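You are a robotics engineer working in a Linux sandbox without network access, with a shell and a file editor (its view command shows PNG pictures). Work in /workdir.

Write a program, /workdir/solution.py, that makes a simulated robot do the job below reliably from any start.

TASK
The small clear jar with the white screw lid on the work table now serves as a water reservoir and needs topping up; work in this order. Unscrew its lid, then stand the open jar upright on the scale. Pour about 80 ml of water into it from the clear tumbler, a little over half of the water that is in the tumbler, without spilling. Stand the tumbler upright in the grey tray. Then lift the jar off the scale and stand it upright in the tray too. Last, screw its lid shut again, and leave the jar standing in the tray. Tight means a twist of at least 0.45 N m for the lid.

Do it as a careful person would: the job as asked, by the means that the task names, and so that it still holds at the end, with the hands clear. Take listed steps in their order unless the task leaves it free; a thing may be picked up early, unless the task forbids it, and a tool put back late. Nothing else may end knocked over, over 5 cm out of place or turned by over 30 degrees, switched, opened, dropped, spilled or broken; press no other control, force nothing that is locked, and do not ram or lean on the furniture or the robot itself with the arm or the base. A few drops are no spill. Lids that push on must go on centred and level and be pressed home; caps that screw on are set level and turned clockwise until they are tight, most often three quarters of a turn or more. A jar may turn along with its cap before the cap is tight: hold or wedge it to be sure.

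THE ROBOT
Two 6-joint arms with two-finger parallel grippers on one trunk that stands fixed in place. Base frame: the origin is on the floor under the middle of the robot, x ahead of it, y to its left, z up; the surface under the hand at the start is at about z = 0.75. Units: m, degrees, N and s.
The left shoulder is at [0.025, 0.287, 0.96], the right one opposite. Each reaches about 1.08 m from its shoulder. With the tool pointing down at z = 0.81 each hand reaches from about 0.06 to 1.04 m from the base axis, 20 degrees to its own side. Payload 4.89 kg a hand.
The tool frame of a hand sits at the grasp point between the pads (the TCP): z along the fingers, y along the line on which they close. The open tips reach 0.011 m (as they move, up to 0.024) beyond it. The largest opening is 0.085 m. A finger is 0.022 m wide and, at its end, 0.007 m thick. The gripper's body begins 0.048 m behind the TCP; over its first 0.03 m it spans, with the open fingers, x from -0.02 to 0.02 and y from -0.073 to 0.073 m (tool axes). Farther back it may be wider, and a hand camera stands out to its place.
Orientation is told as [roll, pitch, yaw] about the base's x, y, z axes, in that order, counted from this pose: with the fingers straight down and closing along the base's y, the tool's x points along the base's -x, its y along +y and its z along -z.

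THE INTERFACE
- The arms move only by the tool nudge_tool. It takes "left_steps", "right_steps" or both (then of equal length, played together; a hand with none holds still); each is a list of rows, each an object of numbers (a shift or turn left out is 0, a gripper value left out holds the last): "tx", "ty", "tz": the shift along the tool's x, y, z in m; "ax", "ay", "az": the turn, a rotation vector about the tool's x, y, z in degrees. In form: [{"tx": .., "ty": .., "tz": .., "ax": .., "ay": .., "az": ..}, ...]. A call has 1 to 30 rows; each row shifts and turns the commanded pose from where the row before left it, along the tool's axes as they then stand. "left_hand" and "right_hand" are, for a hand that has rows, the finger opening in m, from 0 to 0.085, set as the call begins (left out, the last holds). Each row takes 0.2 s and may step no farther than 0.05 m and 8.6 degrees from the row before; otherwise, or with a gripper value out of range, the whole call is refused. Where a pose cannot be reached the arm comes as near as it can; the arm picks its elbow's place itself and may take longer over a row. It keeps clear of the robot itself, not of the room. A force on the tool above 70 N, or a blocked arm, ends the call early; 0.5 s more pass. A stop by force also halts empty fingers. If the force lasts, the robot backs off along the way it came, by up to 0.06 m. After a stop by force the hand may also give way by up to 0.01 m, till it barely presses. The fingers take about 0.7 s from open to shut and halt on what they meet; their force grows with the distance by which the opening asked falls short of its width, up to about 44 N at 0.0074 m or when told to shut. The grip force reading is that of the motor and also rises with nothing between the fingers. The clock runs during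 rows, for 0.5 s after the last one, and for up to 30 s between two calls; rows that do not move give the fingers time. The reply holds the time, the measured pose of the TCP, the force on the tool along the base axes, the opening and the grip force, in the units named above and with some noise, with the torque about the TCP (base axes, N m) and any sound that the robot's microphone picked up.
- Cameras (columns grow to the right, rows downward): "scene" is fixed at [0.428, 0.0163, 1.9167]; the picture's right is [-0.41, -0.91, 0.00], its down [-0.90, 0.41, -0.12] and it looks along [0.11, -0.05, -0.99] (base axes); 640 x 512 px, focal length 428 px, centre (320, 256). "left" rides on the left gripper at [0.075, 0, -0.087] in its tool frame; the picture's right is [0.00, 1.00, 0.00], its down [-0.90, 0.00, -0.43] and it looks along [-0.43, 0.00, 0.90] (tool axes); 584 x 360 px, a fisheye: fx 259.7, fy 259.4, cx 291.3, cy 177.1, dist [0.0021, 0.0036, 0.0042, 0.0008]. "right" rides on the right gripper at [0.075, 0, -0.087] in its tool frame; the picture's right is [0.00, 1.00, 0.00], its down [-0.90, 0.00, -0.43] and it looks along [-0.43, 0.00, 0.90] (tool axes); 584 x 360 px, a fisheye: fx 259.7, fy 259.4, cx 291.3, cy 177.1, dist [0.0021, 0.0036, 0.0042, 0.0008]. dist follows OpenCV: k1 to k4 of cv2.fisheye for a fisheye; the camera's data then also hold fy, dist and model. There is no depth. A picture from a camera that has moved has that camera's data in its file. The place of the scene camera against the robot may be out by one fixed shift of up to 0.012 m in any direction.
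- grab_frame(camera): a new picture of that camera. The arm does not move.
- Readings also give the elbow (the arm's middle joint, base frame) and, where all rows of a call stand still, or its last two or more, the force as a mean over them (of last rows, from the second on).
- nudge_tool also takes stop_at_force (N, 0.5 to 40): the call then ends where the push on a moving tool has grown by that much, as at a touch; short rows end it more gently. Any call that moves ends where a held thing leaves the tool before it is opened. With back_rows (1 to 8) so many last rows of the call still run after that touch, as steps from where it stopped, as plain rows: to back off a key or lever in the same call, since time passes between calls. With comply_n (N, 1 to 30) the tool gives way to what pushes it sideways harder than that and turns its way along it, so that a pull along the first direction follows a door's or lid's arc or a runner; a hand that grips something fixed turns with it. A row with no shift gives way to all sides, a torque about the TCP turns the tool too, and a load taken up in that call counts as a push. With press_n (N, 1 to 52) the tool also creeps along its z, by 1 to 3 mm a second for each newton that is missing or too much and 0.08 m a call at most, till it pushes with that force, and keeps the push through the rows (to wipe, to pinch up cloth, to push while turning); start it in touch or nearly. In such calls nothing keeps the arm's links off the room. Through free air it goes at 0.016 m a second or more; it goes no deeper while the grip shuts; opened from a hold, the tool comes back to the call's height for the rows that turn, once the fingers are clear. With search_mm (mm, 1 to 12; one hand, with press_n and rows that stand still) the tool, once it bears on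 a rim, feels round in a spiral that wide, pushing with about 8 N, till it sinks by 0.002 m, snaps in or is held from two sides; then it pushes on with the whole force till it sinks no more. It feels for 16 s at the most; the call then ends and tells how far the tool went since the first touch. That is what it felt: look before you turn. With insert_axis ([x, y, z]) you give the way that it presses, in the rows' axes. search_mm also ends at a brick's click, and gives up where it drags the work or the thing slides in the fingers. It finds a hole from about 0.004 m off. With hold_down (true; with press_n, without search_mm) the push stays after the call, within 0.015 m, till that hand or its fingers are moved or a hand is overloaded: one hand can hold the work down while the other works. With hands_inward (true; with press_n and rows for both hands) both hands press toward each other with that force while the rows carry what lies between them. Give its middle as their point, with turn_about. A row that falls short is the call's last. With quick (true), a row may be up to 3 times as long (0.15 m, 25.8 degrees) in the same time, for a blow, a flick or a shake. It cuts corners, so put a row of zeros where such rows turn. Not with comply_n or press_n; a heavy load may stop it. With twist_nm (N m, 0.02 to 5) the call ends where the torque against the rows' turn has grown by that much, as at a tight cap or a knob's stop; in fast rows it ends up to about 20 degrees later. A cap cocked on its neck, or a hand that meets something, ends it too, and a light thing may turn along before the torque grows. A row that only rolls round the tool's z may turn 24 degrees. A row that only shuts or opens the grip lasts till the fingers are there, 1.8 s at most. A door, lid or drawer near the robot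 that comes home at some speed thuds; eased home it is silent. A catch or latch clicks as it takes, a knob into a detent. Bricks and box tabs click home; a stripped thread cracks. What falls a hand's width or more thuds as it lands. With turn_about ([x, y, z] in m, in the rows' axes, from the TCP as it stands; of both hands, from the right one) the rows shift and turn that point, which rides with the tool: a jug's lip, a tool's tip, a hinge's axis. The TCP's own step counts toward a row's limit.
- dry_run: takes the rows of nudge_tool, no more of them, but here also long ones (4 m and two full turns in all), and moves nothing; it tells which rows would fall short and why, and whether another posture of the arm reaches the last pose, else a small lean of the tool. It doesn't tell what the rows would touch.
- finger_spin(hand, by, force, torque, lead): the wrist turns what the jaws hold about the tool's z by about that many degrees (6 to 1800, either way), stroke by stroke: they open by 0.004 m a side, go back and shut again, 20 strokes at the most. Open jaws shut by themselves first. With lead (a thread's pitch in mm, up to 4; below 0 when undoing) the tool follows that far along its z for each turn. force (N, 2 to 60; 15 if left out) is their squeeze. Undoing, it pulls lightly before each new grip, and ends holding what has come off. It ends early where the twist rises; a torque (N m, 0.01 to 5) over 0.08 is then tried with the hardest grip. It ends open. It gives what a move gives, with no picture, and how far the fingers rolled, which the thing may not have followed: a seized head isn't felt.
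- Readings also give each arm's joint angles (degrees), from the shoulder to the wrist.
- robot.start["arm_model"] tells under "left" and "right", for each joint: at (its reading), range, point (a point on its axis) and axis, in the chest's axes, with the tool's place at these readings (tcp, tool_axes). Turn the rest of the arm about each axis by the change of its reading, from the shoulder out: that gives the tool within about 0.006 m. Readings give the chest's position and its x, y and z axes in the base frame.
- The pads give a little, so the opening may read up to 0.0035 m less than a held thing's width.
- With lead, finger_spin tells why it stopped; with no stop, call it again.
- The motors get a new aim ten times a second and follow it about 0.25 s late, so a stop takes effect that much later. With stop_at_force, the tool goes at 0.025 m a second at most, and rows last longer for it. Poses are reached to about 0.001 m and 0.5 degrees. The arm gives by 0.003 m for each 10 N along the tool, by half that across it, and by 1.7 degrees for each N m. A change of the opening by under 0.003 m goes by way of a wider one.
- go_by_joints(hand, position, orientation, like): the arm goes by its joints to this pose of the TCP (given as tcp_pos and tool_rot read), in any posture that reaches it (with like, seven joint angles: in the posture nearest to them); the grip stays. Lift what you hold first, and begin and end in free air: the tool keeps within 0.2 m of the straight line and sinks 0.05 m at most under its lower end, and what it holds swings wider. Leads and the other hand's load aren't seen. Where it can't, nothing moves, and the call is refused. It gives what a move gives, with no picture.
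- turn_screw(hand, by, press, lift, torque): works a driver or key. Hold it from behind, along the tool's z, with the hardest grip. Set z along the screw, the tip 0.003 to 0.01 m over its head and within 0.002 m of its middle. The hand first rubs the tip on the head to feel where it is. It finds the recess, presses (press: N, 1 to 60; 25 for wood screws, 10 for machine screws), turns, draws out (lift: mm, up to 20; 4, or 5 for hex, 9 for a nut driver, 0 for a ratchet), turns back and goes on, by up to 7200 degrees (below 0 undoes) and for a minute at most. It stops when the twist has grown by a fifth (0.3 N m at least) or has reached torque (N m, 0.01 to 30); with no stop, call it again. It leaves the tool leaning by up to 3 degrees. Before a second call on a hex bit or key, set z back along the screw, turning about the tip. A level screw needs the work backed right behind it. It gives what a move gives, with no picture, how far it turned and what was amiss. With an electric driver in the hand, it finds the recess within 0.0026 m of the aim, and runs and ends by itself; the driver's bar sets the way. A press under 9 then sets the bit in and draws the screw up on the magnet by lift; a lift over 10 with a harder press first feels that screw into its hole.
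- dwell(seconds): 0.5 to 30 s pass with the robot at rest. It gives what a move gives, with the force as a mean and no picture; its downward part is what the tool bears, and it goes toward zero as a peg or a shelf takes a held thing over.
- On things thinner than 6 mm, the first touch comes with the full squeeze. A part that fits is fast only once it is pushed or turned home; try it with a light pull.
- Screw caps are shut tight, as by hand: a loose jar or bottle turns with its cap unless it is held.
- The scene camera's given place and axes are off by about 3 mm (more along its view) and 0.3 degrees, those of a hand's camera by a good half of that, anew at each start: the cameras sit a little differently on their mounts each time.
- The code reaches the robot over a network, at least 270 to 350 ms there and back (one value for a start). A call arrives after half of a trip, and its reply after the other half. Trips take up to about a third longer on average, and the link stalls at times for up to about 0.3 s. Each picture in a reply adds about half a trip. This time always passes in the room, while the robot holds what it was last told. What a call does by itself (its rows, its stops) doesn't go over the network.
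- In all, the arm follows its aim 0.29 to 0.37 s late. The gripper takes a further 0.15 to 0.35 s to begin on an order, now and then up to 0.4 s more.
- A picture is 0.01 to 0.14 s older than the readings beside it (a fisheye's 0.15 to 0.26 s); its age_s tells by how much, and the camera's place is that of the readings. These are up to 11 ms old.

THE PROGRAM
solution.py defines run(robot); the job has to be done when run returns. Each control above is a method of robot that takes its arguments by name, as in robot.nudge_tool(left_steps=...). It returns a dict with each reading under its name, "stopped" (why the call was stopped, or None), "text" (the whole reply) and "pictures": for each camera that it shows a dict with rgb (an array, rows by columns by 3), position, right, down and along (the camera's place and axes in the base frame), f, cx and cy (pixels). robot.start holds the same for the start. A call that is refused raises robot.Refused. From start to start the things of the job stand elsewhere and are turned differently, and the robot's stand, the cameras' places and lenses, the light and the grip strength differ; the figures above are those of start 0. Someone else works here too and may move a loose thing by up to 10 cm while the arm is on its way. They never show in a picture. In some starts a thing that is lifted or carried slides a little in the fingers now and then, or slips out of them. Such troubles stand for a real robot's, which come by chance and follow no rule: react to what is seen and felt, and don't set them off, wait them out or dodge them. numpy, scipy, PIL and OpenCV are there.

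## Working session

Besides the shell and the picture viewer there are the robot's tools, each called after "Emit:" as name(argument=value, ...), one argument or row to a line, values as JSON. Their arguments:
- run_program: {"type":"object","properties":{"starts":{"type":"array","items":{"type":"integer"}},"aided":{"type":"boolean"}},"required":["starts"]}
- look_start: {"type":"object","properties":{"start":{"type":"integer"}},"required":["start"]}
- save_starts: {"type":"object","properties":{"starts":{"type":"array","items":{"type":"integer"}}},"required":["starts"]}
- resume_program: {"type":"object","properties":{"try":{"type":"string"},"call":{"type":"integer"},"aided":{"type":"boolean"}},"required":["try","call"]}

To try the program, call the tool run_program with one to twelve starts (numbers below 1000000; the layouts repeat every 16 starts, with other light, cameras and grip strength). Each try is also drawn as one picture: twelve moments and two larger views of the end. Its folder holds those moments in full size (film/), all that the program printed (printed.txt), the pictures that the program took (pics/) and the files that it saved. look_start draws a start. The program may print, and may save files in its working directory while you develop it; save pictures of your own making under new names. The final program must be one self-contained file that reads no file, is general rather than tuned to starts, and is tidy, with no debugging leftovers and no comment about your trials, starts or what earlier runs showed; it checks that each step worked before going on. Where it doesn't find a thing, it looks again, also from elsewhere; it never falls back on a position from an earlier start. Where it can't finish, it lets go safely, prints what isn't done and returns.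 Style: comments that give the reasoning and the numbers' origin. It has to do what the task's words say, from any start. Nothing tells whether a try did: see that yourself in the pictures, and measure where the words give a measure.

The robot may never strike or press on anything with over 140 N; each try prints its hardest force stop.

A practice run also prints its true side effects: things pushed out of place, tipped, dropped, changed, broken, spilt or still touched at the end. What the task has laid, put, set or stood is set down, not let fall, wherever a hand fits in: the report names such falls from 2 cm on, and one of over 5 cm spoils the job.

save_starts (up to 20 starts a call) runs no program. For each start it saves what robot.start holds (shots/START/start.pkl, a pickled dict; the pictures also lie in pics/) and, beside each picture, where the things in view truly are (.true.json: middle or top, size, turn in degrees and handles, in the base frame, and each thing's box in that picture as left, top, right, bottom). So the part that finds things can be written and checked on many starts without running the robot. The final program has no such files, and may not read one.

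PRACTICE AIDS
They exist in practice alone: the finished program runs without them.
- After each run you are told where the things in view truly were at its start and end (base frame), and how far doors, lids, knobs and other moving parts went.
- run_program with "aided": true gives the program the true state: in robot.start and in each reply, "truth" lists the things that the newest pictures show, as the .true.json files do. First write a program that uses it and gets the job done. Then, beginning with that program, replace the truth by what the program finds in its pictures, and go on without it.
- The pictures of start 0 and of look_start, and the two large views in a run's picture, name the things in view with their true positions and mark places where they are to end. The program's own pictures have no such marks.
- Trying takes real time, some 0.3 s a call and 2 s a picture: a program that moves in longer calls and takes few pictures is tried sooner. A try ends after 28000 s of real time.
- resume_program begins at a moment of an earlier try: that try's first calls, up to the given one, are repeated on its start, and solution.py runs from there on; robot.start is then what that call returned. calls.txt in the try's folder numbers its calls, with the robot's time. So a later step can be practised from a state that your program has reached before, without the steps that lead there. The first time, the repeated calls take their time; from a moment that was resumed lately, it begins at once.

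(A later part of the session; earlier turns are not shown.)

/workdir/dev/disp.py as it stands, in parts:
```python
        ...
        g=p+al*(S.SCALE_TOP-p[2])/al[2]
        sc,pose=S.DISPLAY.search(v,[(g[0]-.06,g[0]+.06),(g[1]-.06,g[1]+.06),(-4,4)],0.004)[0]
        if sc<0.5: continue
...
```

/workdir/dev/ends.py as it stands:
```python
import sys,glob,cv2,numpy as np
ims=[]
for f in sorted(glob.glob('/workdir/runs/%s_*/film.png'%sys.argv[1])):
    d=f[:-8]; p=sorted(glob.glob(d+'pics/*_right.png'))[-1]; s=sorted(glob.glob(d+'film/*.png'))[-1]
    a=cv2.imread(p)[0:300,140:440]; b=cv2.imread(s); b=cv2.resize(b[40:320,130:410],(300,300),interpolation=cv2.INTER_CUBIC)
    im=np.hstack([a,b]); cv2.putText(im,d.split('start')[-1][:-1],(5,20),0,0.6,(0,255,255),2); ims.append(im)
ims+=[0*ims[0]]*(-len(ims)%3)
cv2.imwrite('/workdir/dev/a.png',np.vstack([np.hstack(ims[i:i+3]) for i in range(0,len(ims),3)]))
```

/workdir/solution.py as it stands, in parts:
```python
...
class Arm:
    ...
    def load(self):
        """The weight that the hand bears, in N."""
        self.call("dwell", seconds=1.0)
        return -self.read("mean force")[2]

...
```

View /workdir/dev/a.png

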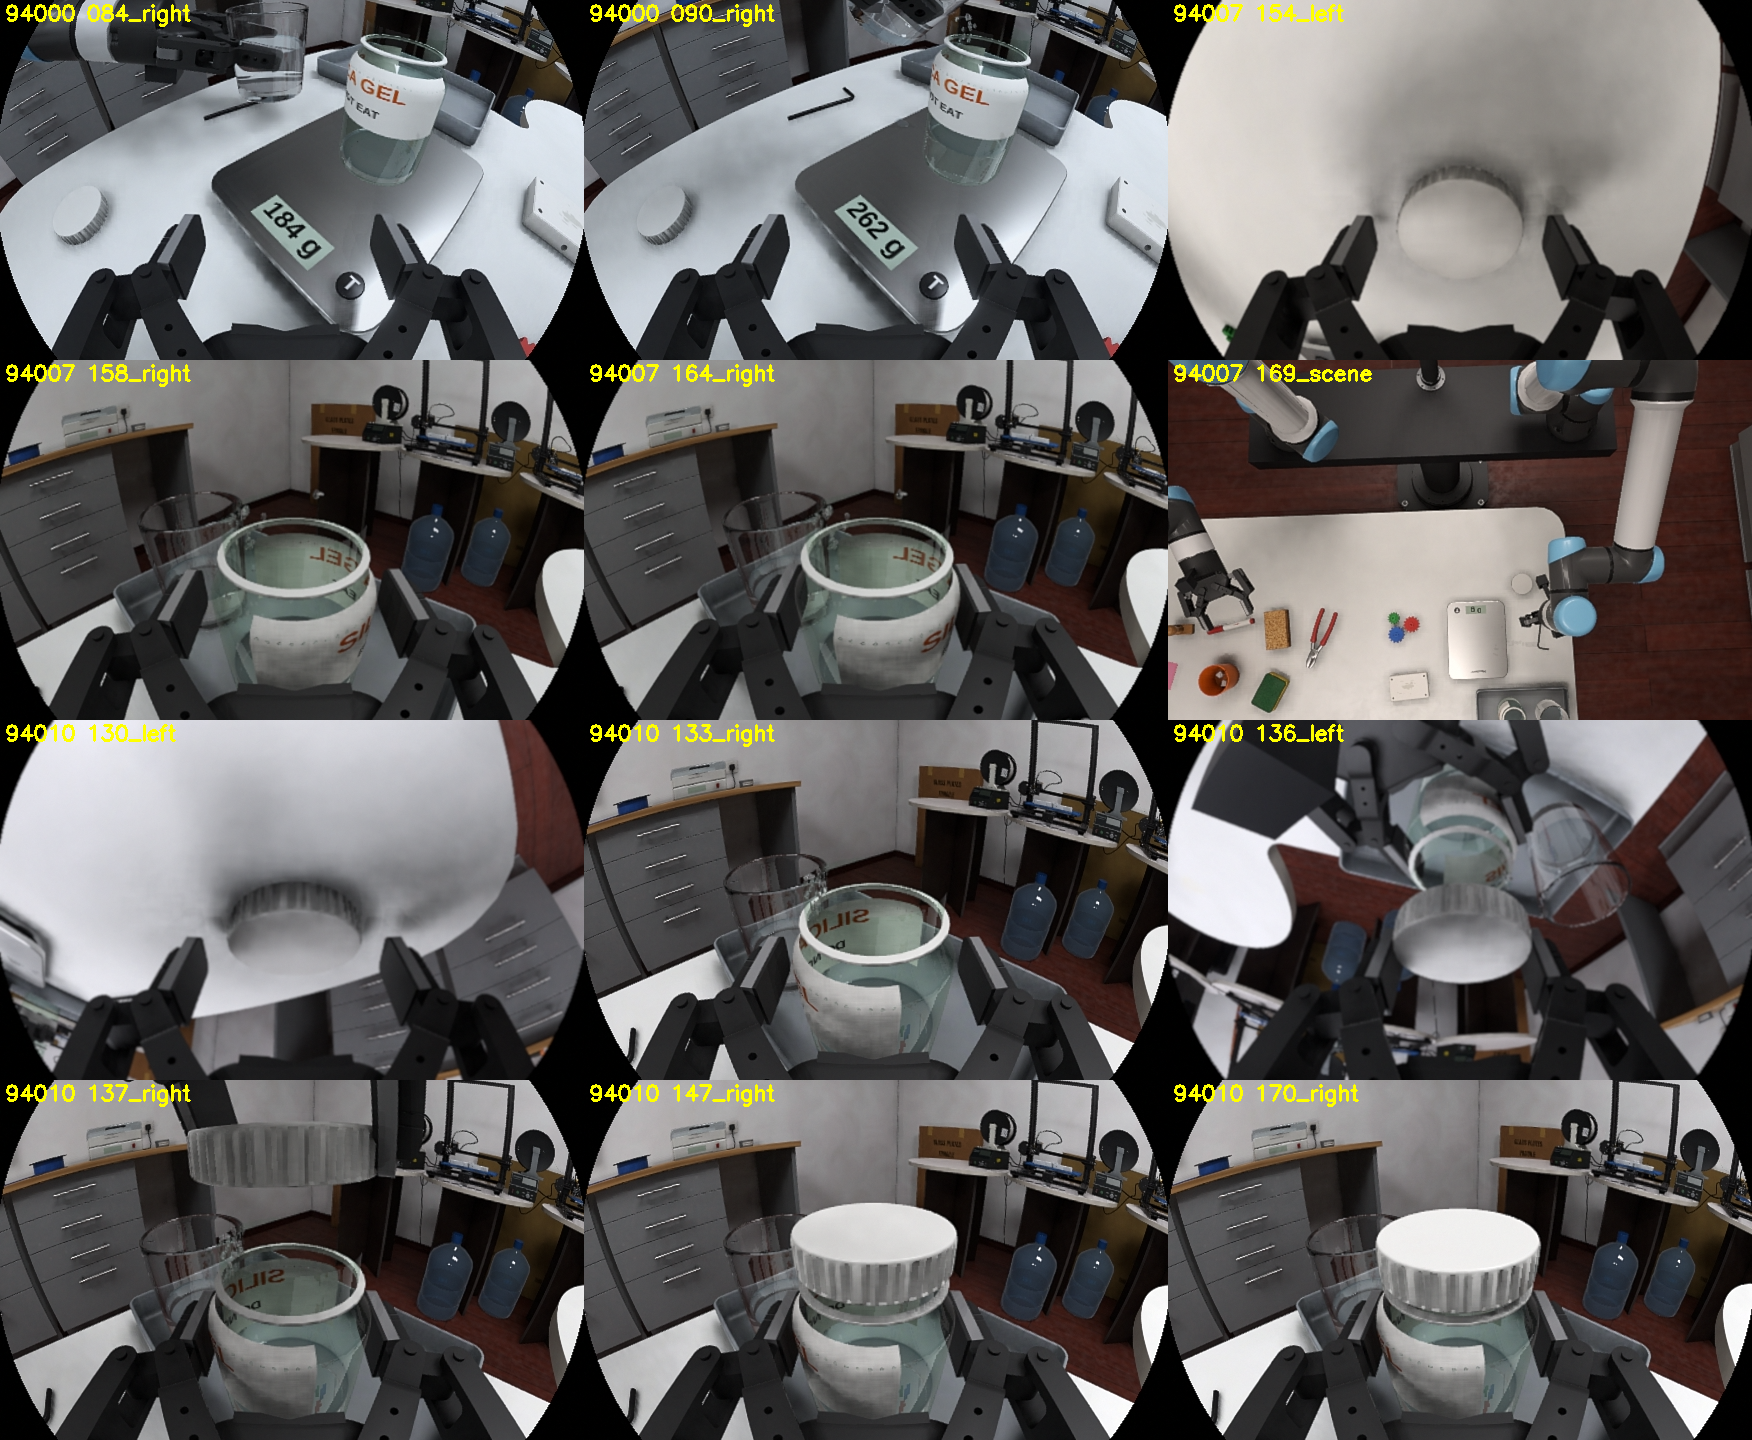

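Emit:
run_program(
  starts=[105020,105021,105022,105023,105024,105025,105026,105027,105028,105029,105030,105031],
)

```text
start 105020: the program ran to its end; ended at 455 s after 162 calls; force stops 0; side effects: none; picture: runs/045_start105020/film.png
truly, at the start (base frame, m): silica gel jar middle [0.397, -0.326, 0.809], turned 172.0 degrees; kitchen scale pan top [0.728, 0.06, 0.768], turned -90.0 degrees; tumbler middle [0.368, 0.049, 0.796], turned -131.0 degrees; print tray top [0.935, 0.18, 0.753], turned -90.0 degrees; lid middle [0.397, -0.326, 0.864], turned 172.0 degrees; kitchen scale tare button middle [0.624, 0.005, 0.769], slid to -0.0 (shut 0.0, open 0.002); kitchen scale middle [0.71, 0.06, 0.759], turned -90.0 degrees; hex key middle [0.7, 0.26, 0.752], turned -10.0 degrees
truly, at the end (base frame, m): silica gel jar middle [0.905, 0.146, 0.813], turned -95.0 degrees; kitchen scale pan top [0.728, 0.06, 0.768], turned -90.0 degrees; tumbler middle [0.917, 0.255, 0.8], turned -110.0 degrees; sanding block middle [0.66, -0.52, 0.765], turned 5.0 degrees; pliers middle [0.688, -0.408, 0.758], turned -20.0 degrees; marker pen middle [0.645, -0.66, 0.759], turned -78.0 degrees; sponge middle [0.835, -0.535, 0.766]; scrap cup middle [0.79, -0.67, 0.783], turned -90.0 degrees; printed gear middle [0.64, -0.182, 0.759], turned -56.0 degrees; support scrap middle [0.782, -0.684, 0.76], turned -50.0 degrees; printed gear middle [0.688, -0.175, 0.759], turned -73.0 degrees; support scrap middle [0.807, -0.67, 0.76], turned -10.0 degrees; printed gear middle [0.66, -0.13, 0.759], turned -90.0 degrees; rubber stamp middle [0.65, -0.8, 0.789], turned -90.0 degrees
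truly, parts that move: kitchen scale tare button slides from 0 (shut) to 2 (open) mm: -0 at the start, -0 to -0 on the way, -0 at the end
Poured 79 ml of 80.
The lid is tight at 0.65 N m.
Done.

start 105021: the program ran to its end; ended at 442 s after 174 calls; force stops 0; side effects: none; picture: runs/045_start105021/film.png
truly, at the start (base frame, m): silica gel jar middle [0.501, -0.207, 0.809], turned -143.0 degrees; kitchen scale pan top [0.778, 0.01, 0.768], turned -90.0 degrees; tumbler middle [0.557, 0.004, 0.796], turned -173.0 degrees; print tray top [1.002, 0.027, 0.753], turned 86.0 degrees; lid middle [0.501, -0.207, 0.864], turned -143.0 degrees
truly, at the end (base frame, m): silica gel jar middle [0.971, -0.005, 0.813], turned -62.0 degrees; kitchen scale pan top [0.778, 0.01, 0.768], turned -90.0 degrees; tumbler middle [0.989, 0.101, 0.8], turned -164.0 degrees; pliers middle [0.738, -0.457, 0.758], turned -20.0 degrees; sanding block middle [0.71, -0.57, 0.765], turned 5.0 degrees; printed gear middle [0.69, -0.232, 0.759], turned -56.0 degrees; printed gear middle [0.738, -0.225, 0.759], turned -73.0 degrees; marker pen middle [0.695, -0.71, 0.759], turned -78.0 degrees; printed gear middle [0.71, -0.18, 0.759], turned -90.0 degrees; sponge middle [0.885, -0.585, 0.766]; scrap cup middle [0.84, -0.72, 0.783], turned -90.0 degrees
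truly, parts that move: kitchen scale tare button slides from 0 (shut) to 2 (open) mm: -0 at the start, -0 to -0 on the way, -0 at the end
Poured 81 ml of 80.
The lid is tight at 0.70 N m.
Done.

start 105022: the program ran to its end; ended at 368 s after 132 calls; force stops 0; side effects: none; picture: runs/045_start105022/film.png
truly, at the start (base frame, m): silica gel jar middle [0.652, -0.212, 0.809], turned 180.0 degrees; kitchen scale pan top [0.728, 0.11, 0.768], turned -90.0 degrees; tumbler middle [0.501, 0.276, 0.796], turned -155.0 degrees; print tray top [0.935, 0.23, 0.753], turned -90.0 degrees; lid middle [0.652, -0.212, 0.864], turned 180.0 degrees
truly, at the end (base frame, m): silica gel jar middle [0.904, 0.197, 0.813], turned -135.0 degrees; kitchen scale pan top [0.728, 0.11, 0.768], turned -90.0 degrees; tumbler middle [0.915, 0.303, 0.8], turned -173.0 degrees; print tray top [0.935, 0.23, 0.753], turned -90.0 degrees; sanding block middle [0.66, -0.47, 0.765], turned 5.0 degrees; pliers middle [0.688, -0.357, 0.758], turned -20.0 degrees; marker pen middle [0.645, -0.61, 0.759], turned -78.0 degrees; sponge middle [0.835, -0.485, 0.766]; scrap cup middle [0.79, -0.62, 0.783], turned -90.0 degrees; support scrap middle [0.782, -0.634, 0.76], turned -50.0 degrees; rubber stamp middle [0.65, -0.75, 0.789], turned -90.0 degrees; printed gear middle [0.64, -0.132, 0.759], turned -56.0 degrees; printed gear middle [0.688, -0.125, 0.759], turned -73.0 degrees; hex key middle [0.7, 0.31, 0.752], turned -10.0 degrees
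truly, parts that move: kitchen scale tare button slides from 0 (shut) to 2 (open) mm: -0 at the start, -0 to -0 on the way, -0 at the end
Poured 81 ml of 80.
The lid is tight at 0.67 N m.
Done.

start 105023: the program ran to its end; ended at 419 s after 152 calls; force stops 0; side effects: none; picture: runs/045_start105023/film.png
truly, at the start (base frame, m): silica gel jar middle [0.439, -0.265, 0.809], turned -140.0 degrees; kitchen scale pan top [0.778, 0.06, 0.768], turned -90.0 degrees; tumbler middle [0.488, 0.086, 0.796], turned -111.0 degrees; print tray top [0.985, 0.18, 0.753], turned -90.0 degrees; lid middle [0.439, -0.265, 0.864], turned -140.0 degrees; printed gear middle [0.69, -0.182, 0.759], turned -56.0 degrees; pliers middle [0.738, -0.408, 0.758], turned -20.0 degrees; printed gear middle [0.738, -0.175, 0.759], turned -73.0 degrees; printed gear middle [0.71, -0.13, 0.759], turned -90.0 degrees; sanding block middle [0.71, -0.52, 0.765], turned 5.0 degrees; kitchen scale tare button middle [0.674, 0.005, 0.769], slid to -0.0 (shut 0.0, open 0.002)
truly, at the end (base frame, m): silica gel jar middle [0.956, 0.147, 0.813], turned -83.0 degrees; kitchen scale pan top [0.778, 0.06, 0.768], turned -90.0 degrees; tumbler middle [0.968, 0.252, 0.8], turned -112.0 degrees; print tray top [0.985, 0.18, 0.753], turned -90.0 degrees; sanding block middle [0.71, -0.52, 0.765], turned 5.0 degrees; pliers middle [0.738, -0.408, 0.758], turned -20.0 degrees; marker pen middle [0.695, -0.66, 0.759], turned -78.0 degrees; sponge middle [0.885, -0.535, 0.766]; printed gear middle [0.69, -0.182, 0.759], turned -56.0 degrees; scrap cup middle [0.84, -0.67, 0.783], turned -90.0 degrees; printed gear middle [0.738, -0.175, 0.759], turned -73.0 degrees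; support scrap middle [0.832, -0.684, 0.76], turned -50.0 degrees; support scrap middle [0.857, -0.67, 0.76], turned -10.0 degrees; printed gear middle [0.71, -0.13, 0.759], turned -90.0 degrees; rubber stamp middle [0.7, -0.8, 0.789], turned -90.0 degrees
truly, parts that move: kitchen scale tare button slides from 0 (shut) to 2 (open) mm: -0 at the start, -0 to -0 on the way, -0 at the end
Poured 78 ml of 80.
The lid is tight at 0.66 N m.
Done.

start 105024: the program ran to its end; ended at 467 s after 177 calls; force stops 0; side effects: none; picture: runs/045_start105024/film.png
truly, at the start (base frame, m): silica gel jar middle [0.506, -0.427, 0.809], turned 172.0 degrees; kitchen scale pan top [0.728, 0.06, 0.768], turned -90.0 degrees; tumbler middle [0.385, 0.084, 0.796], turned 74.0 degrees; print tray top [0.937, 0.137, 0.753], turned -86.0 degrees; lid middle [0.506, -0.427, 0.864], turned 172.0 degrees; kitchen scale tare button middle [0.624, 0.005, 0.769], slid to -0.0 (shut 0.0, open 0.002); kitchen scale middle [0.71, 0.06, 0.759], turned -90.0 degrees; hex key middle [0.7, 0.26, 0.752], turned -10.0 degrees
truly, at the end (base frame, m): silica gel jar middle [0.909, 0.102, 0.813], turned -89.0 degrees; kitchen scale pan top [0.728, 0.06, 0.768], turned -90.0 degrees; tumbler middle [0.911, 0.206, 0.8], turned 80.0 degrees; print tray top [0.937, 0.137, 0.753], turned -86.0 degrees; sanding block middle [0.66, -0.52, 0.765], turned 5.0 degrees; pliers middle [0.688, -0.407, 0.758], turned -20.0 degrees; marker pen middle [0.645, -0.66, 0.759], turned -78.0 degrees; sponge middle [0.835, -0.535, 0.766]; scrap cup middle [0.79, -0.67, 0.783], turned -90.0 degrees; printed gear middle [0.64, -0.182, 0.759], turned -56.0 degrees; printed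 gear middle [0.688, -0.175, 0.759], turned -73.0 degrees; printed gear middle [0.66, -0.13, 0.759], turned -90.0 degrees; rubber stamp middle [0.65, -0.8, 0.789], turned -90.0 degrees
truly, parts that move: kitchen scale tare button slides from 0 (shut) to 2 (open) mm: -0 at the start, -0 to -0 on the way, -0 at the end
Poured 80 ml of 80.
The jar has slipped or shifted; taking it again.
The jar has slipped or shifted; taking it again.
The lid is tight at 0.69 N m.
Done.

start 105025: the program ran to its end; ended at 425 s after 155 calls; force stops 0; side effects: none; picture: runs/045_start105025/film.png
truly, at the start (base frame, m): silica gel jar middle [0.401, -0.178, 0.809], turned -79.0 degrees; kitchen scale pan top [0.728, 0.11, 0.768], turned -90.0 degrees; tumbler middle [0.458, 0.12, 0.796], turned -22.0 degrees; print tray top [0.935, 0.23, 0.753], turned -90.0 degrees; lid middle [0.401, -0.178, 0.864], turned -79.0 degrees; printed gear middle [0.64, -0.132, 0.759], turned -56.0 degrees; pliers middle [0.688, -0.358, 0.758], turned -20.0 degrees; printed gear middle [0.688, -0.125, 0.759], turned -73.0 degrees; printed gear middle [0.66, -0.08, 0.759], turned -90.0 degrees
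truly, at the end (base frame, m): silica gel jar middle [0.903, 0.191, 0.813], turned -13.0 degrees; kitchen scale pan top [0.728, 0.11, 0.768], turned -90.0 degrees; tumbler middle [0.917, 0.301, 0.8], turned -23.0 degrees; sanding block middle [0.66, -0.47, 0.765], turned 5.0 degrees; pliers middle [0.688, -0.358, 0.758], turned -20.0 degrees; marker pen middle [0.645, -0.61, 0.759], turned -78.0 degrees; sponge middle [0.835, -0.485, 0.766]; scrap cup middle [0.79, -0.62, 0.783], turned -90.0 degrees; support scrap middle [0.807, -0.62, 0.76], turned -10.0 degrees; rubber stamp middle [0.65, -0.75, 0.789], turned -90.0 degrees; printed gear middle [0.64, -0.132, 0.759], turned -56.0 degrees; printed gear middle [0.688, -0.125, 0.759], turned -73.0 degrees; hex key middle [0.7, 0.31, 0.752], turned -10.0 degrees
truly, parts that move: kitchen scale tare button slides from 0 (shut) to 2 (open) mm: -0 at the start, -0 to -0 on the way, -0 at the end
Poured 80 ml of 80.
The lid is tight at 0.66 N m.
Done.

start 105026: the program ran to its end; ended at 483 s after 181 calls; force stops 0; side effects: none; picture: runs/045_start105026/film.png
truly, at the start (base frame, m): silica gel jar middle [0.366, -0.283, 0.809], turned -3.0 degrees; kitchen scale pan top [0.728, 0.01, 0.768], turned -90.0 degrees; tumbler middle [0.468, 0.052, 0.796], turned 129.0 degrees; print tray top [0.935, 0.13, 0.753], turned -90.0 degrees; lid middle [0.366, -0.283, 0.864], turned -3.0 degrees; hex key middle [0.7, 0.21, 0.752], turned -10.0 degrees; kitchen scale tare button middle [0.624, -0.045, 0.769], slid to -0.0 (shut 0.0, open 0.002); kitchen scale middle [0.71, 0.01, 0.759], turned -90.0 degrees
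truly, at the end (base frame, m): silica gel jar middle [0.907, 0.096, 0.813], turned 89.0 degrees; kitchen scale pan top [0.728, 0.01, 0.768], turned -90.0 degrees; tumbler middle [0.916, 0.202, 0.8], turned 127.0 degrees; print tray top [0.935, 0.13, 0.753], turned -90.0 degrees; pliers middle [0.688, -0.457, 0.758], turned -20.0 degrees; sanding block middle [0.66, -0.57, 0.765], turned 5.0 degrees; printed gear middle [0.64, -0.232, 0.759], turned -56.0 degrees; printed gear middle [0.688, -0.225, 0.759], turned -73.0 degrees; sponge middle [0.835, -0.585, 0.766]; marker pen middle [0.645, -0.71, 0.759], turned -78.0 degrees; printed gear middle [0.66, -0.18, 0.759], turned -90.0 degrees; scrap cup middle [0.79, -0.72, 0.783], turned -90.0 degrees; support scrap middle [0.782, -0.734, 0.76], turned -50.0 degrees; support scrap middle [0.807, -0.72, 0.76], turned -10.0 degrees; printed block middle [0.835, -0.19, 0.761], turned -86.0 degrees
truly, parts that move: kitchen scale tare button slides from 0 (shut) to 2 (open) mm: -0 at the start, -0 to -0 on the way, -0 at the end
Poured 79 ml of 80.
The jar has slipped or shifted; taking it again.
The lid is tight at 0.72 N m.
Done.

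start 105027: the program ran to its end; ended at 394 s after 142 calls; force stops 0; side effects: none; picture: runs/045_start105027/film.png
truly, at the start (base frame, m): silica gel jar middle [0.434, -0.3, 0.809], turned -170.0 degrees; kitchen scale pan top [0.728, 0.06, 0.768], turned -90.0 degrees; tumbler middle [0.48, 0.128, 0.796], turned -138.0 degrees; print tray top [0.933, 0.224, 0.753], turned -95.0 degrees; lid middle [0.434, -0.3, 0.864], turned -170.0 degrees; pliers middle [0.688, -0.408, 0.758], turned -20.0 degrees; printed gear middle [0.64, -0.182, 0.759], turned -56.0 degrees; sanding block middle [0.66, -0.52, 0.765], turned 5.0 degrees; printed gear middle [0.688, -0.175, 0.759], turned -73.0 degrees; printed gear middle [0.66, -0.13, 0.759], turned -90.0 degrees
truly, at the end (base frame, m): silica gel jar middle [0.902, 0.193, 0.813], turned -120.0 degrees; kitchen scale pan top [0.728, 0.06, 0.768], turned -90.0 degrees; tumbler middle [0.923, 0.297, 0.8], turned -141.0 degrees; sanding block middle [0.66, -0.52, 0.765], turned 5.0 degrees; pliers middle [0.688, -0.408, 0.758], turned -20.0 degrees; marker pen middle [0.645, -0.66, 0.759], turned -78.0 degrees; sponge middle [0.835, -0.535, 0.766]; scrap cup middle [0.79, -0.67, 0.783], turned -90.0 degrees; printed gear middle [0.64, -0.182, 0.759], turned -56.0 degrees; printed gear middle [0.688, -0.175, 0.759], turned -73.0 degrees; printed gear middle [0.66, -0.13, 0.759], turned -90.0 degrees; rubber stamp middle [0.65, -0.8, 0.789], turned -90.0 degrees
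truly, parts that move: kitchen scale tare button slides from 0 (shut) to 2 (open) mm: -0 at the start, -0 to -0 on the way, -0 at the end
Poured 79 ml of 80.
The lid is tight at 0.70 N m.
Done.

start 105028: the program ran to its end; ended at 413 s after 144 calls; force stops 0; side effects: none; picture: runs/045_start105028/film.png
truly, at the start (base frame, m): silica gel jar middle [0.54, -0.245, 0.809], turned -50.0 degrees; kitchen scale pan top [0.728, 0.01, 0.768], turned -90.0 degrees; tumbler middle [0.453, -0.025, 0.796], turned 68.0 degrees; print tray top [0.957, 0.087, 0.753], turned -84.0 degrees; lid middle [0.54, -0.245, 0.864], turned -50.0 degrees; printed gear middle [0.64, -0.232, 0.759], turned -56.0 degrees; printed gear middle [0.66, -0.18, 0.759], turned -90.0 degrees; printed gear middle [0.688, -0.225, 0.759], turned -73.0 degrees
truly, at the end (base frame, m): silica gel jar middle [0.932, 0.046, 0.813], turned 29.0 degrees; kitchen scale pan top [0.728, 0.01, 0.768], turned -90.0 degrees; tumbler middle [0.931, 0.158, 0.8], turned 83.0 degrees; print tray top [0.957, 0.087, 0.753], turned -84.0 degrees; pliers middle [0.688, -0.458, 0.758], turned -20.0 degrees; sanding block middle [0.66, -0.57, 0.765], turned 5.0 degrees; printed gear middle [0.64, -0.232, 0.759], turned -56.0 degrees; printed gear middle [0.688, -0.225, 0.759], turned -73.0 degrees; sponge middle [0.835, -0.585, 0.766]; marker pen middle [0.645, -0.71, 0.759], turned -78.0 degrees; printed gear middle [0.66, -0.18, 0.759], turned -90.0 degrees; scrap cup middle [0.79, -0.72, 0.783], turned -90.0 degrees; printed block middle [0.835, -0.19, 0.761], turned -86.0 degrees
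truly, parts that move: kitchen scale tare button slides from 0 (shut) to 2 (open) mm: -0 at the start, -0 to -0 on the way, -0 at the end
Poured 79 ml of 80.
The lid is tight at 0.66 N m.
Done.

start 105029: the program ran to its end; ended at 375 s after 138 calls; force stops 0; side effects: none; picture: runs/045_start105029/film.png
truly, at the start (base frame, m): silica gel jar middle [0.397, -0.016, 0.809], turned 168.0 degrees; kitchen scale pan top [0.728, 0.06, 0.768], turned -90.0 degrees; tumbler middle [0.533, 0.029, 0.796], turned 180.0 degrees; print tray top [0.935, 0.18, 0.753], turned -90.0 degrees; lid middle [0.397, -0.016, 0.864], turned 168.0 degrees; printed gear middle [0.64, -0.182, 0.759], turned -56.0 degrees; printed gear middle [0.66, -0.13, 0.759], turned -90.0 degrees; printed gear middle [0.688, -0.175, 0.759], turned -73.0 degrees; kitchen scale tare button middle [0.624, 0.005, 0.769], slid to -0.0 (shut 0.0, open 0.002); pliers middle [0.688, -0.408, 0.758], turned -20.0 degrees
truly, at the end (base frame, m): silica gel jar middle [0.905, 0.146, 0.813], turned 179.0 degrees; kitchen scale pan top [0.728, 0.06, 0.768], turned -90.0 degrees; tumbler middle [0.916, 0.252, 0.8], turned -164.0 degrees; sanding block middle [0.66, -0.52, 0.765], turned 5.0 degrees; pliers middle [0.688, -0.408, 0.758], turned -20.0 degrees; marker pen middle [0.645, -0.66, 0.759], turned -78.0 degrees; sponge middle [0.835, -0.535, 0.766]; scrap cup middle [0.79, -0.67, 0.783], turned -90.0 degrees; printed gear middle [0.64, -0.182, 0.759], turned -56.0 degrees; support scrap middle [0.782, -0.684, 0.76], turned -50.0 degrees; printed gear middle [0.688, -0.175, 0.759], turned -73.0 degrees; printed gear middle [0.66, -0.13, 0.759], turned -90.0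 degrees; rubber stamp middle [0.65, -0.8, 0.789], turned -90.0 degrees
truly, parts that move: kitchen scale tare button slides from 0 (shut) to 2 (open) mm: -0 at the start, -0 to -0 on the way, -0 at the end
Poured 80 ml of 80.
The lid is tight at 0.69 N m.
Done.

start 105030: the program ran to its end; ended at 408 s after 147 calls; force stops 0; side effects: none; picture: runs/045_start105030/film.png
truly, at the start (base frame, m): silica gel jar middle [0.644, -0.302, 0.809], turned 169.0 degrees; kitchen scale pan top [0.728, 0.06, 0.768], turned -90.0 degrees; tumbler middle [0.443, 0.022, 0.796], turned -69.0 degrees; print tray top [0.935, 0.18, 0.753], turned -90.0 degrees; lid middle [0.644, -0.302, 0.864], turned 169.0 degrees; printed gear middle [0.64, -0.182, 0.759], turned -56.0 degrees; printed gear middle [0.66, -0.13, 0.759], turned -90.0 degrees; printed gear middle [0.688, -0.175, 0.759], turned -73.0 degrees
truly, at the end (base frame, m): silica gel jar middle [0.906, 0.147, 0.813], turned -123.0 degrees; kitchen scale pan top [0.728, 0.06, 0.768], turned -90.0 degrees; tumbler middle [0.919, 0.253, 0.8], turned -59.0 degrees; sanding block middle [0.66, -0.52, 0.765], turned 5.0 degrees; pliers middle [0.688, -0.408, 0.758], turned -20.0 degrees; marker pen middle [0.645, -0.66, 0.759], turned -78.0 degrees; sponge middle [0.835, -0.535, 0.766]; scrap cup middle [0.79, -0.67, 0.783], turned -90.0 degrees; printed gear middle [0.64, -0.182, 0.759], turned -56.0 degrees; printed gear middle [0.688, -0.175, 0.759], turned -73.0 degrees; printed gear middle [0.66, -0.13, 0.759], turned -90.0 degrees
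truly, parts that move: kitchen scale tare button slides from 0 (shut) to 2 (open) mm: -0 at the start, -0 to -0 on the way, -0 at the end
Poured 78 ml of 80.
The lid is tight at 0.67 N m.
Done.

start 105031: the program ran to its end; ended at 396 s after 145 calls; force stops 0; side effects: none; picture: runs/045_start105031/film.png
truly, at the start (base frame, m): silica gel jar middle [0.535, -0.259, 0.809], turned -16.0 degrees; kitchen scale pan top [0.728, 0.11, 0.768], turned -90.0 degrees; tumbler middle [0.361, 0.129, 0.796], turned 139.0 degrees; print tray top [0.935, 0.23, 0.753], turned -90.0 degrees; lid middle [0.535, -0.259, 0.864], turned -16.0 degrees; printed gear middle [0.64, -0.132, 0.759], turned -56.0 degrees; pliers middle [0.688, -0.358, 0.758], turned -20.0 degrees; printed gear middle [0.688, -0.125, 0.759], turned -73.0 degrees; printed gear middle [0.66, -0.08, 0.759], turned -90.0 degrees; kitchen scale tare button middle [0.624, 0.055, 0.769], slid to -0.0 (shut 0.0, open 0.002)
truly, at the end (base frame, m): silica gel jar middle [0.906, 0.194, 0.813], turned 44.0 degrees; kitchen scale pan top [0.728, 0.11, 0.768], turned -90.0 degrees; tumbler middle [0.916, 0.301, 0.8], turned 123.0 degrees; sanding block middle [0.66, -0.47, 0.765], turned 5.0 degrees; pliers middle [0.688, -0.358, 0.758], turned -20.0 degrees; marker pen middle [0.645, -0.61, 0.759], turned -78.0 degrees; sponge middle [0.835, -0.485, 0.766]; scrap cup middle [0.79, -0.62, 0.783], turned -90.0 degrees; support scrap middle [0.782, -0.634, 0.76], turned -50.0 degrees; rubber stamp middle [0.65, -0.75, 0.789], turned -90.0 degrees; printed gear middle [0.64, -0.132, 0.759], turned -56.0 degrees; printed gear middle [0.688, -0.125, 0.759], turned -73.0 degrees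; hex key middle [0.7, 0.31, 0.752], turned -10.0 degrees
truly, parts that move: kitchen scale tare button slides from 0 (shut) to 2 (open) mm: -0 at the start, -0 to -0 on the way, -0 at the end
Poured 80 ml of 80.
The lid is tight at 0.72 N m.
Done.
```

```bash
cd /workdir && sed -i 's/(g\[0\]-.06,g\[0\]+.06),(g\[1\]-.06,g\[1\]+.06)/(g[0]-.09,g[0]+.09),(g[1]-.09,g[1]+.09)/' dev/disp.py && python dev/disp.py 045 && cp dev/a.png dev/b.png && python dev/ends.py 045; rm -rf __pycache__; for r in 105024 105026; do ls runs/045_start$r/pics | grep png | tail -32 | tr '\n' ' '; echo; done
```

```text
094_right.png 096_scene.png 102_left.png 107_left.png 110_scene.png 114_right.png 116_right.png 119_right.png 121_scene.png 125_right.png 130_right.png 136_right.png 139_right.png 141_right.png 144_scene.png 148_right.png 155_right.png 157_right.png 159_right.png 161_scene.png 170_right.png 171_scene.png 172_right.png 174_left.png 176_left.png 178_left.png 180_right.png 184_left.png 185_right.png 204_right.png 207_right.png 209_scene.png 
096_left.png 100_scene.png 107_right.png 108_right.png 109_left.png 114_right.png 116_scene.png 121_left.png 127_left.png 130_scene.png 134_right.png 136_right.png 139_right.png 142_scene.png 146_right.png 153_right.png 155_right.png 157_right.png 160_scene.png 164_right.png 174_right.png 175_scene.png 176_right.png 178_left.png 180_left.png 182_left.png 184_right.png 189_left.png 190_right.png 211_right.png 214_right.png 217_scene.png 
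```

View /workdir/dev/a.png

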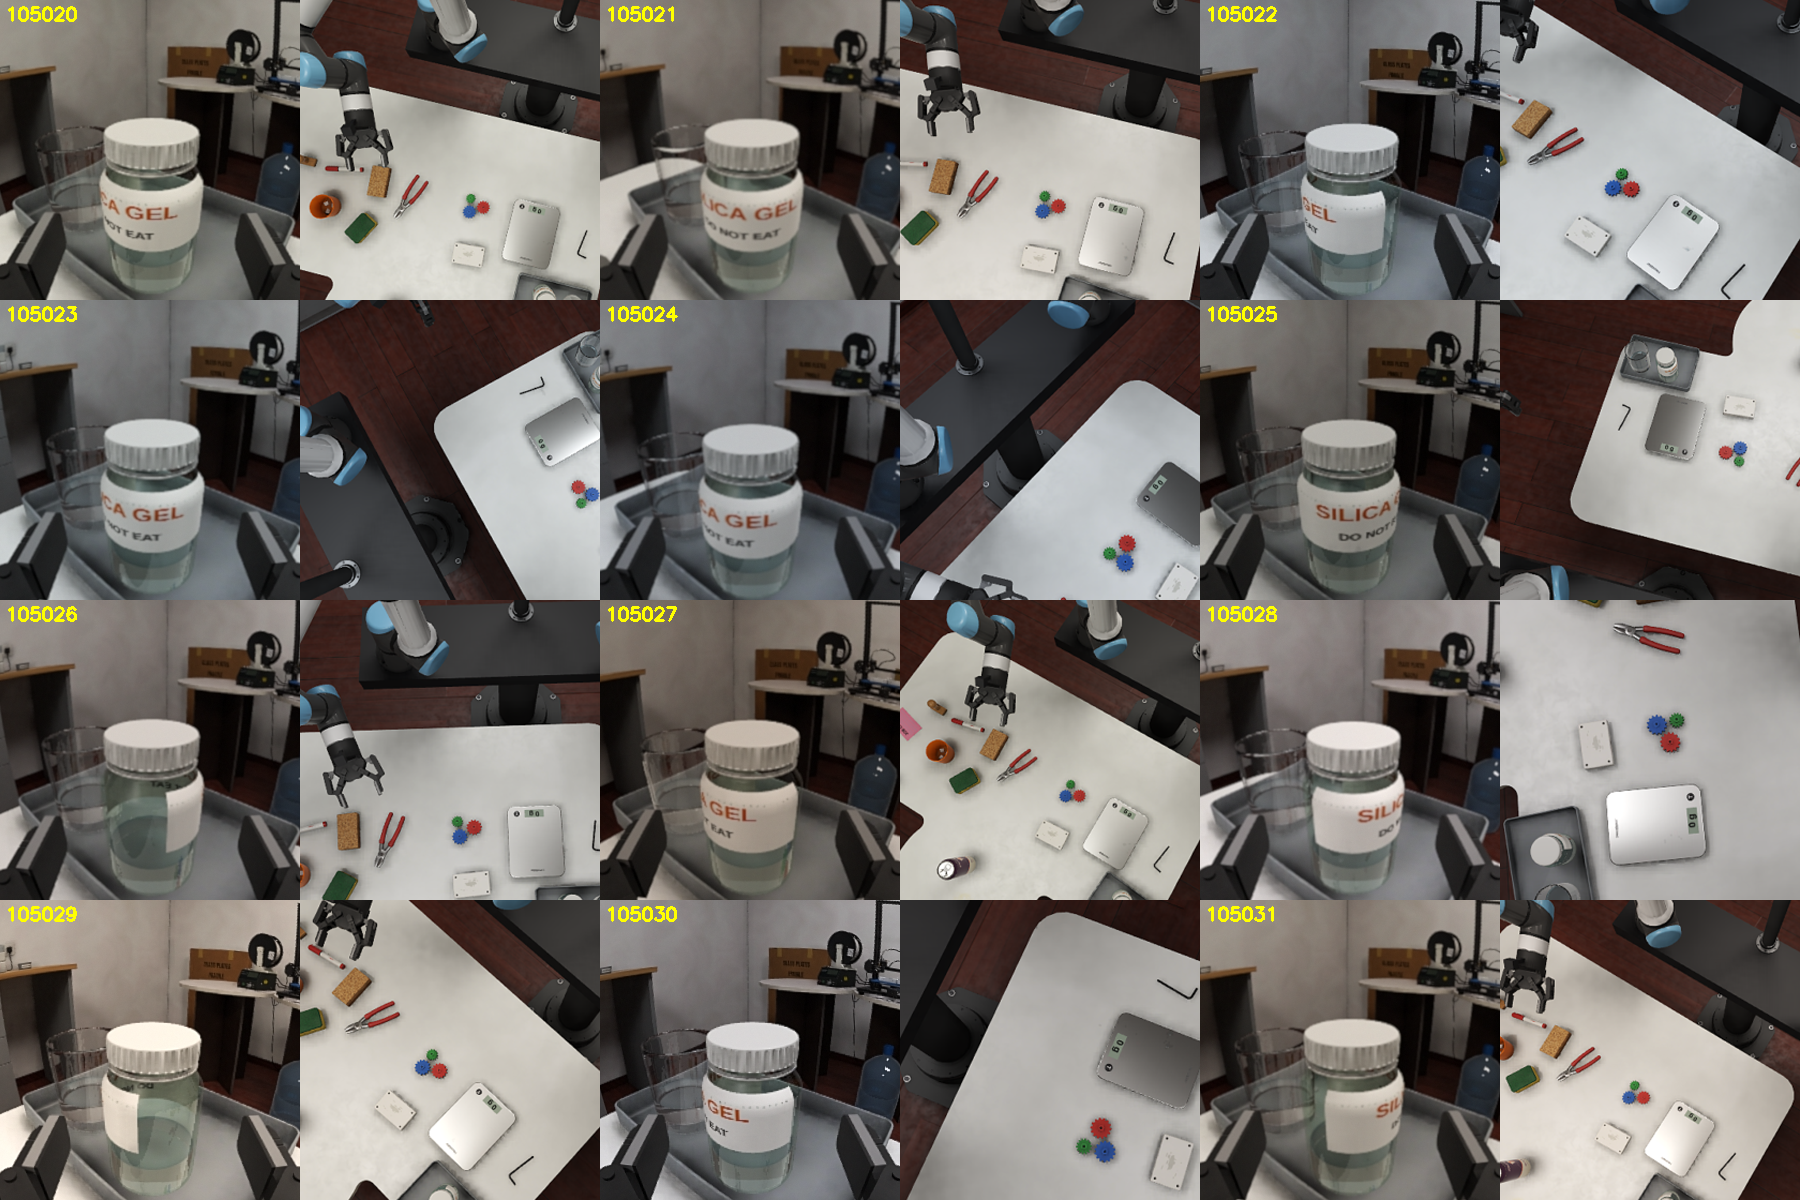

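View /workdir/dev/b.png

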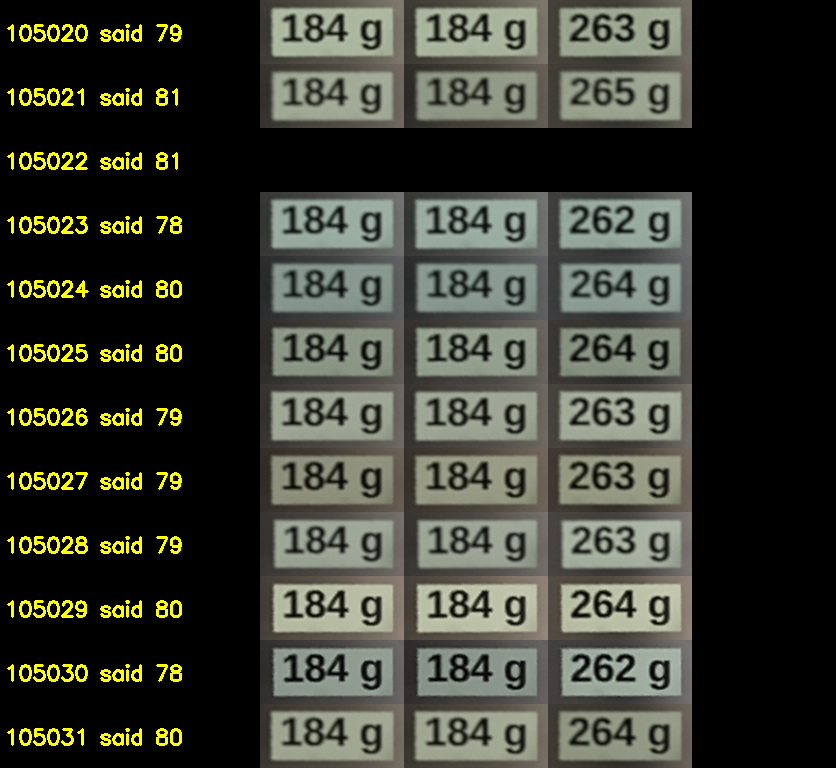

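```bash
cd /workdir && python - <<'E'
import cv2,numpy as np,glob,json
def g(r,n):
    im=cv2.imread(f'runs/045_start{r}/pics/{n}.png'); im=cv2.resize(im,(584,360)) if 'scene' not in n else cv2.resize(im[60:420,28:612],(584,360))
    cv2.putText(im,f'{r} {n}',(5,20),0,0.7,(0,255,255),2); return im
w=[f.split('/')[-1][:-5] for f in sorted(glob.glob('runs/045_start105022/pics/*_right.json')) if json.load(open(f))['along'][2]<-0.68 and json.load(open(f))['position'][2]<0.95]
al=sorted(f.split('/')[-1][:-4] for f in glob.glob('runs/045_start105022/pics/*_right.png'))
nx=al[al.index(w[-1])+2]
ims=[g(105022,w[0]),g(105022,w[-1]),g(105022,nx),g(105024,'125_right'),g(105024,'130_right'),g(105024,'148_right'),g(105026,'146_right'),g(105026,'153_right'),g(105026,'164_right')]
cv2.imwrite('dev/a.png',np.vstack([np.hstack(ims[i:i+3]) for i in range(0,9,3)]))
E
md5sum solution.py runs/044_start94000/solution.py runs/045_start105031/solution.py; grep -nE "open\(|pickle|truth|import os|sleep" solution.py
```

```text
0ffb440315d48aaca794d4cb4fc0c967  solution.py
0ffb440315d48aaca794d4cb4fc0c967  runs/044_start94000/solution.py
0ffb440315d48aaca794d4cb4fc0c967  runs/045_start105031/solution.py
```

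View /workdir/dev/a.png

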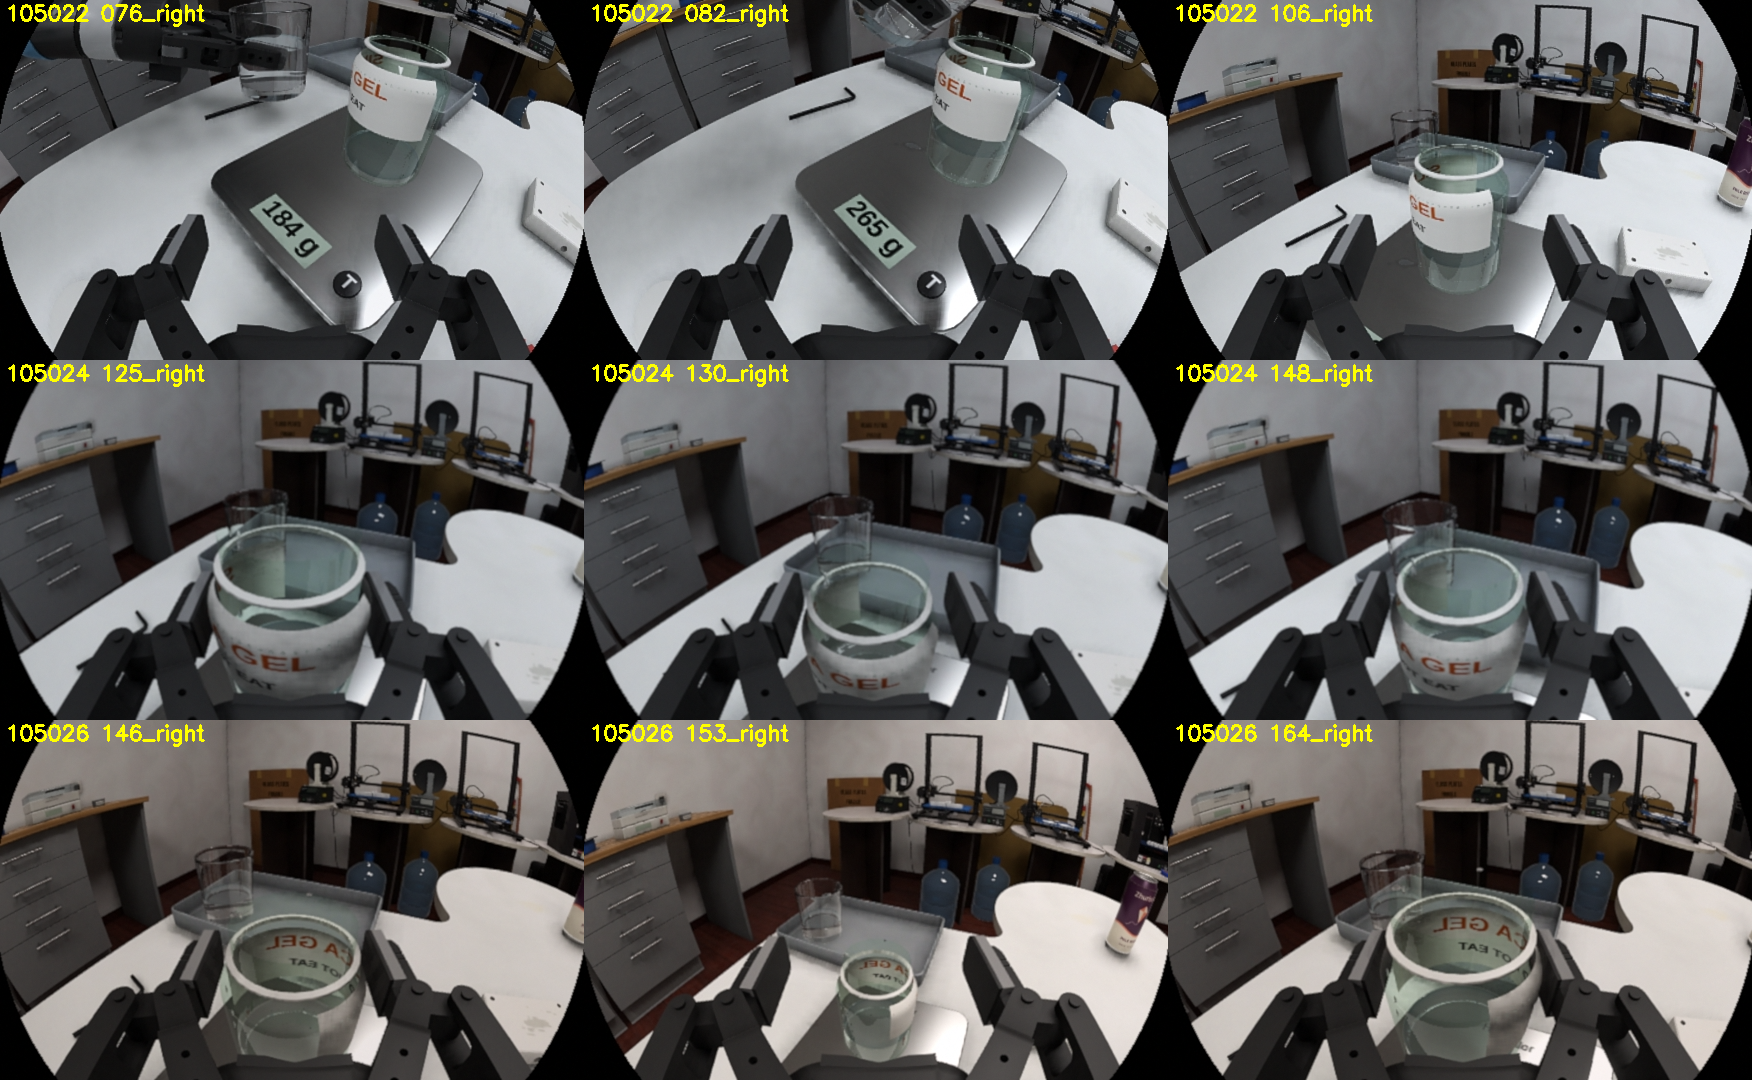

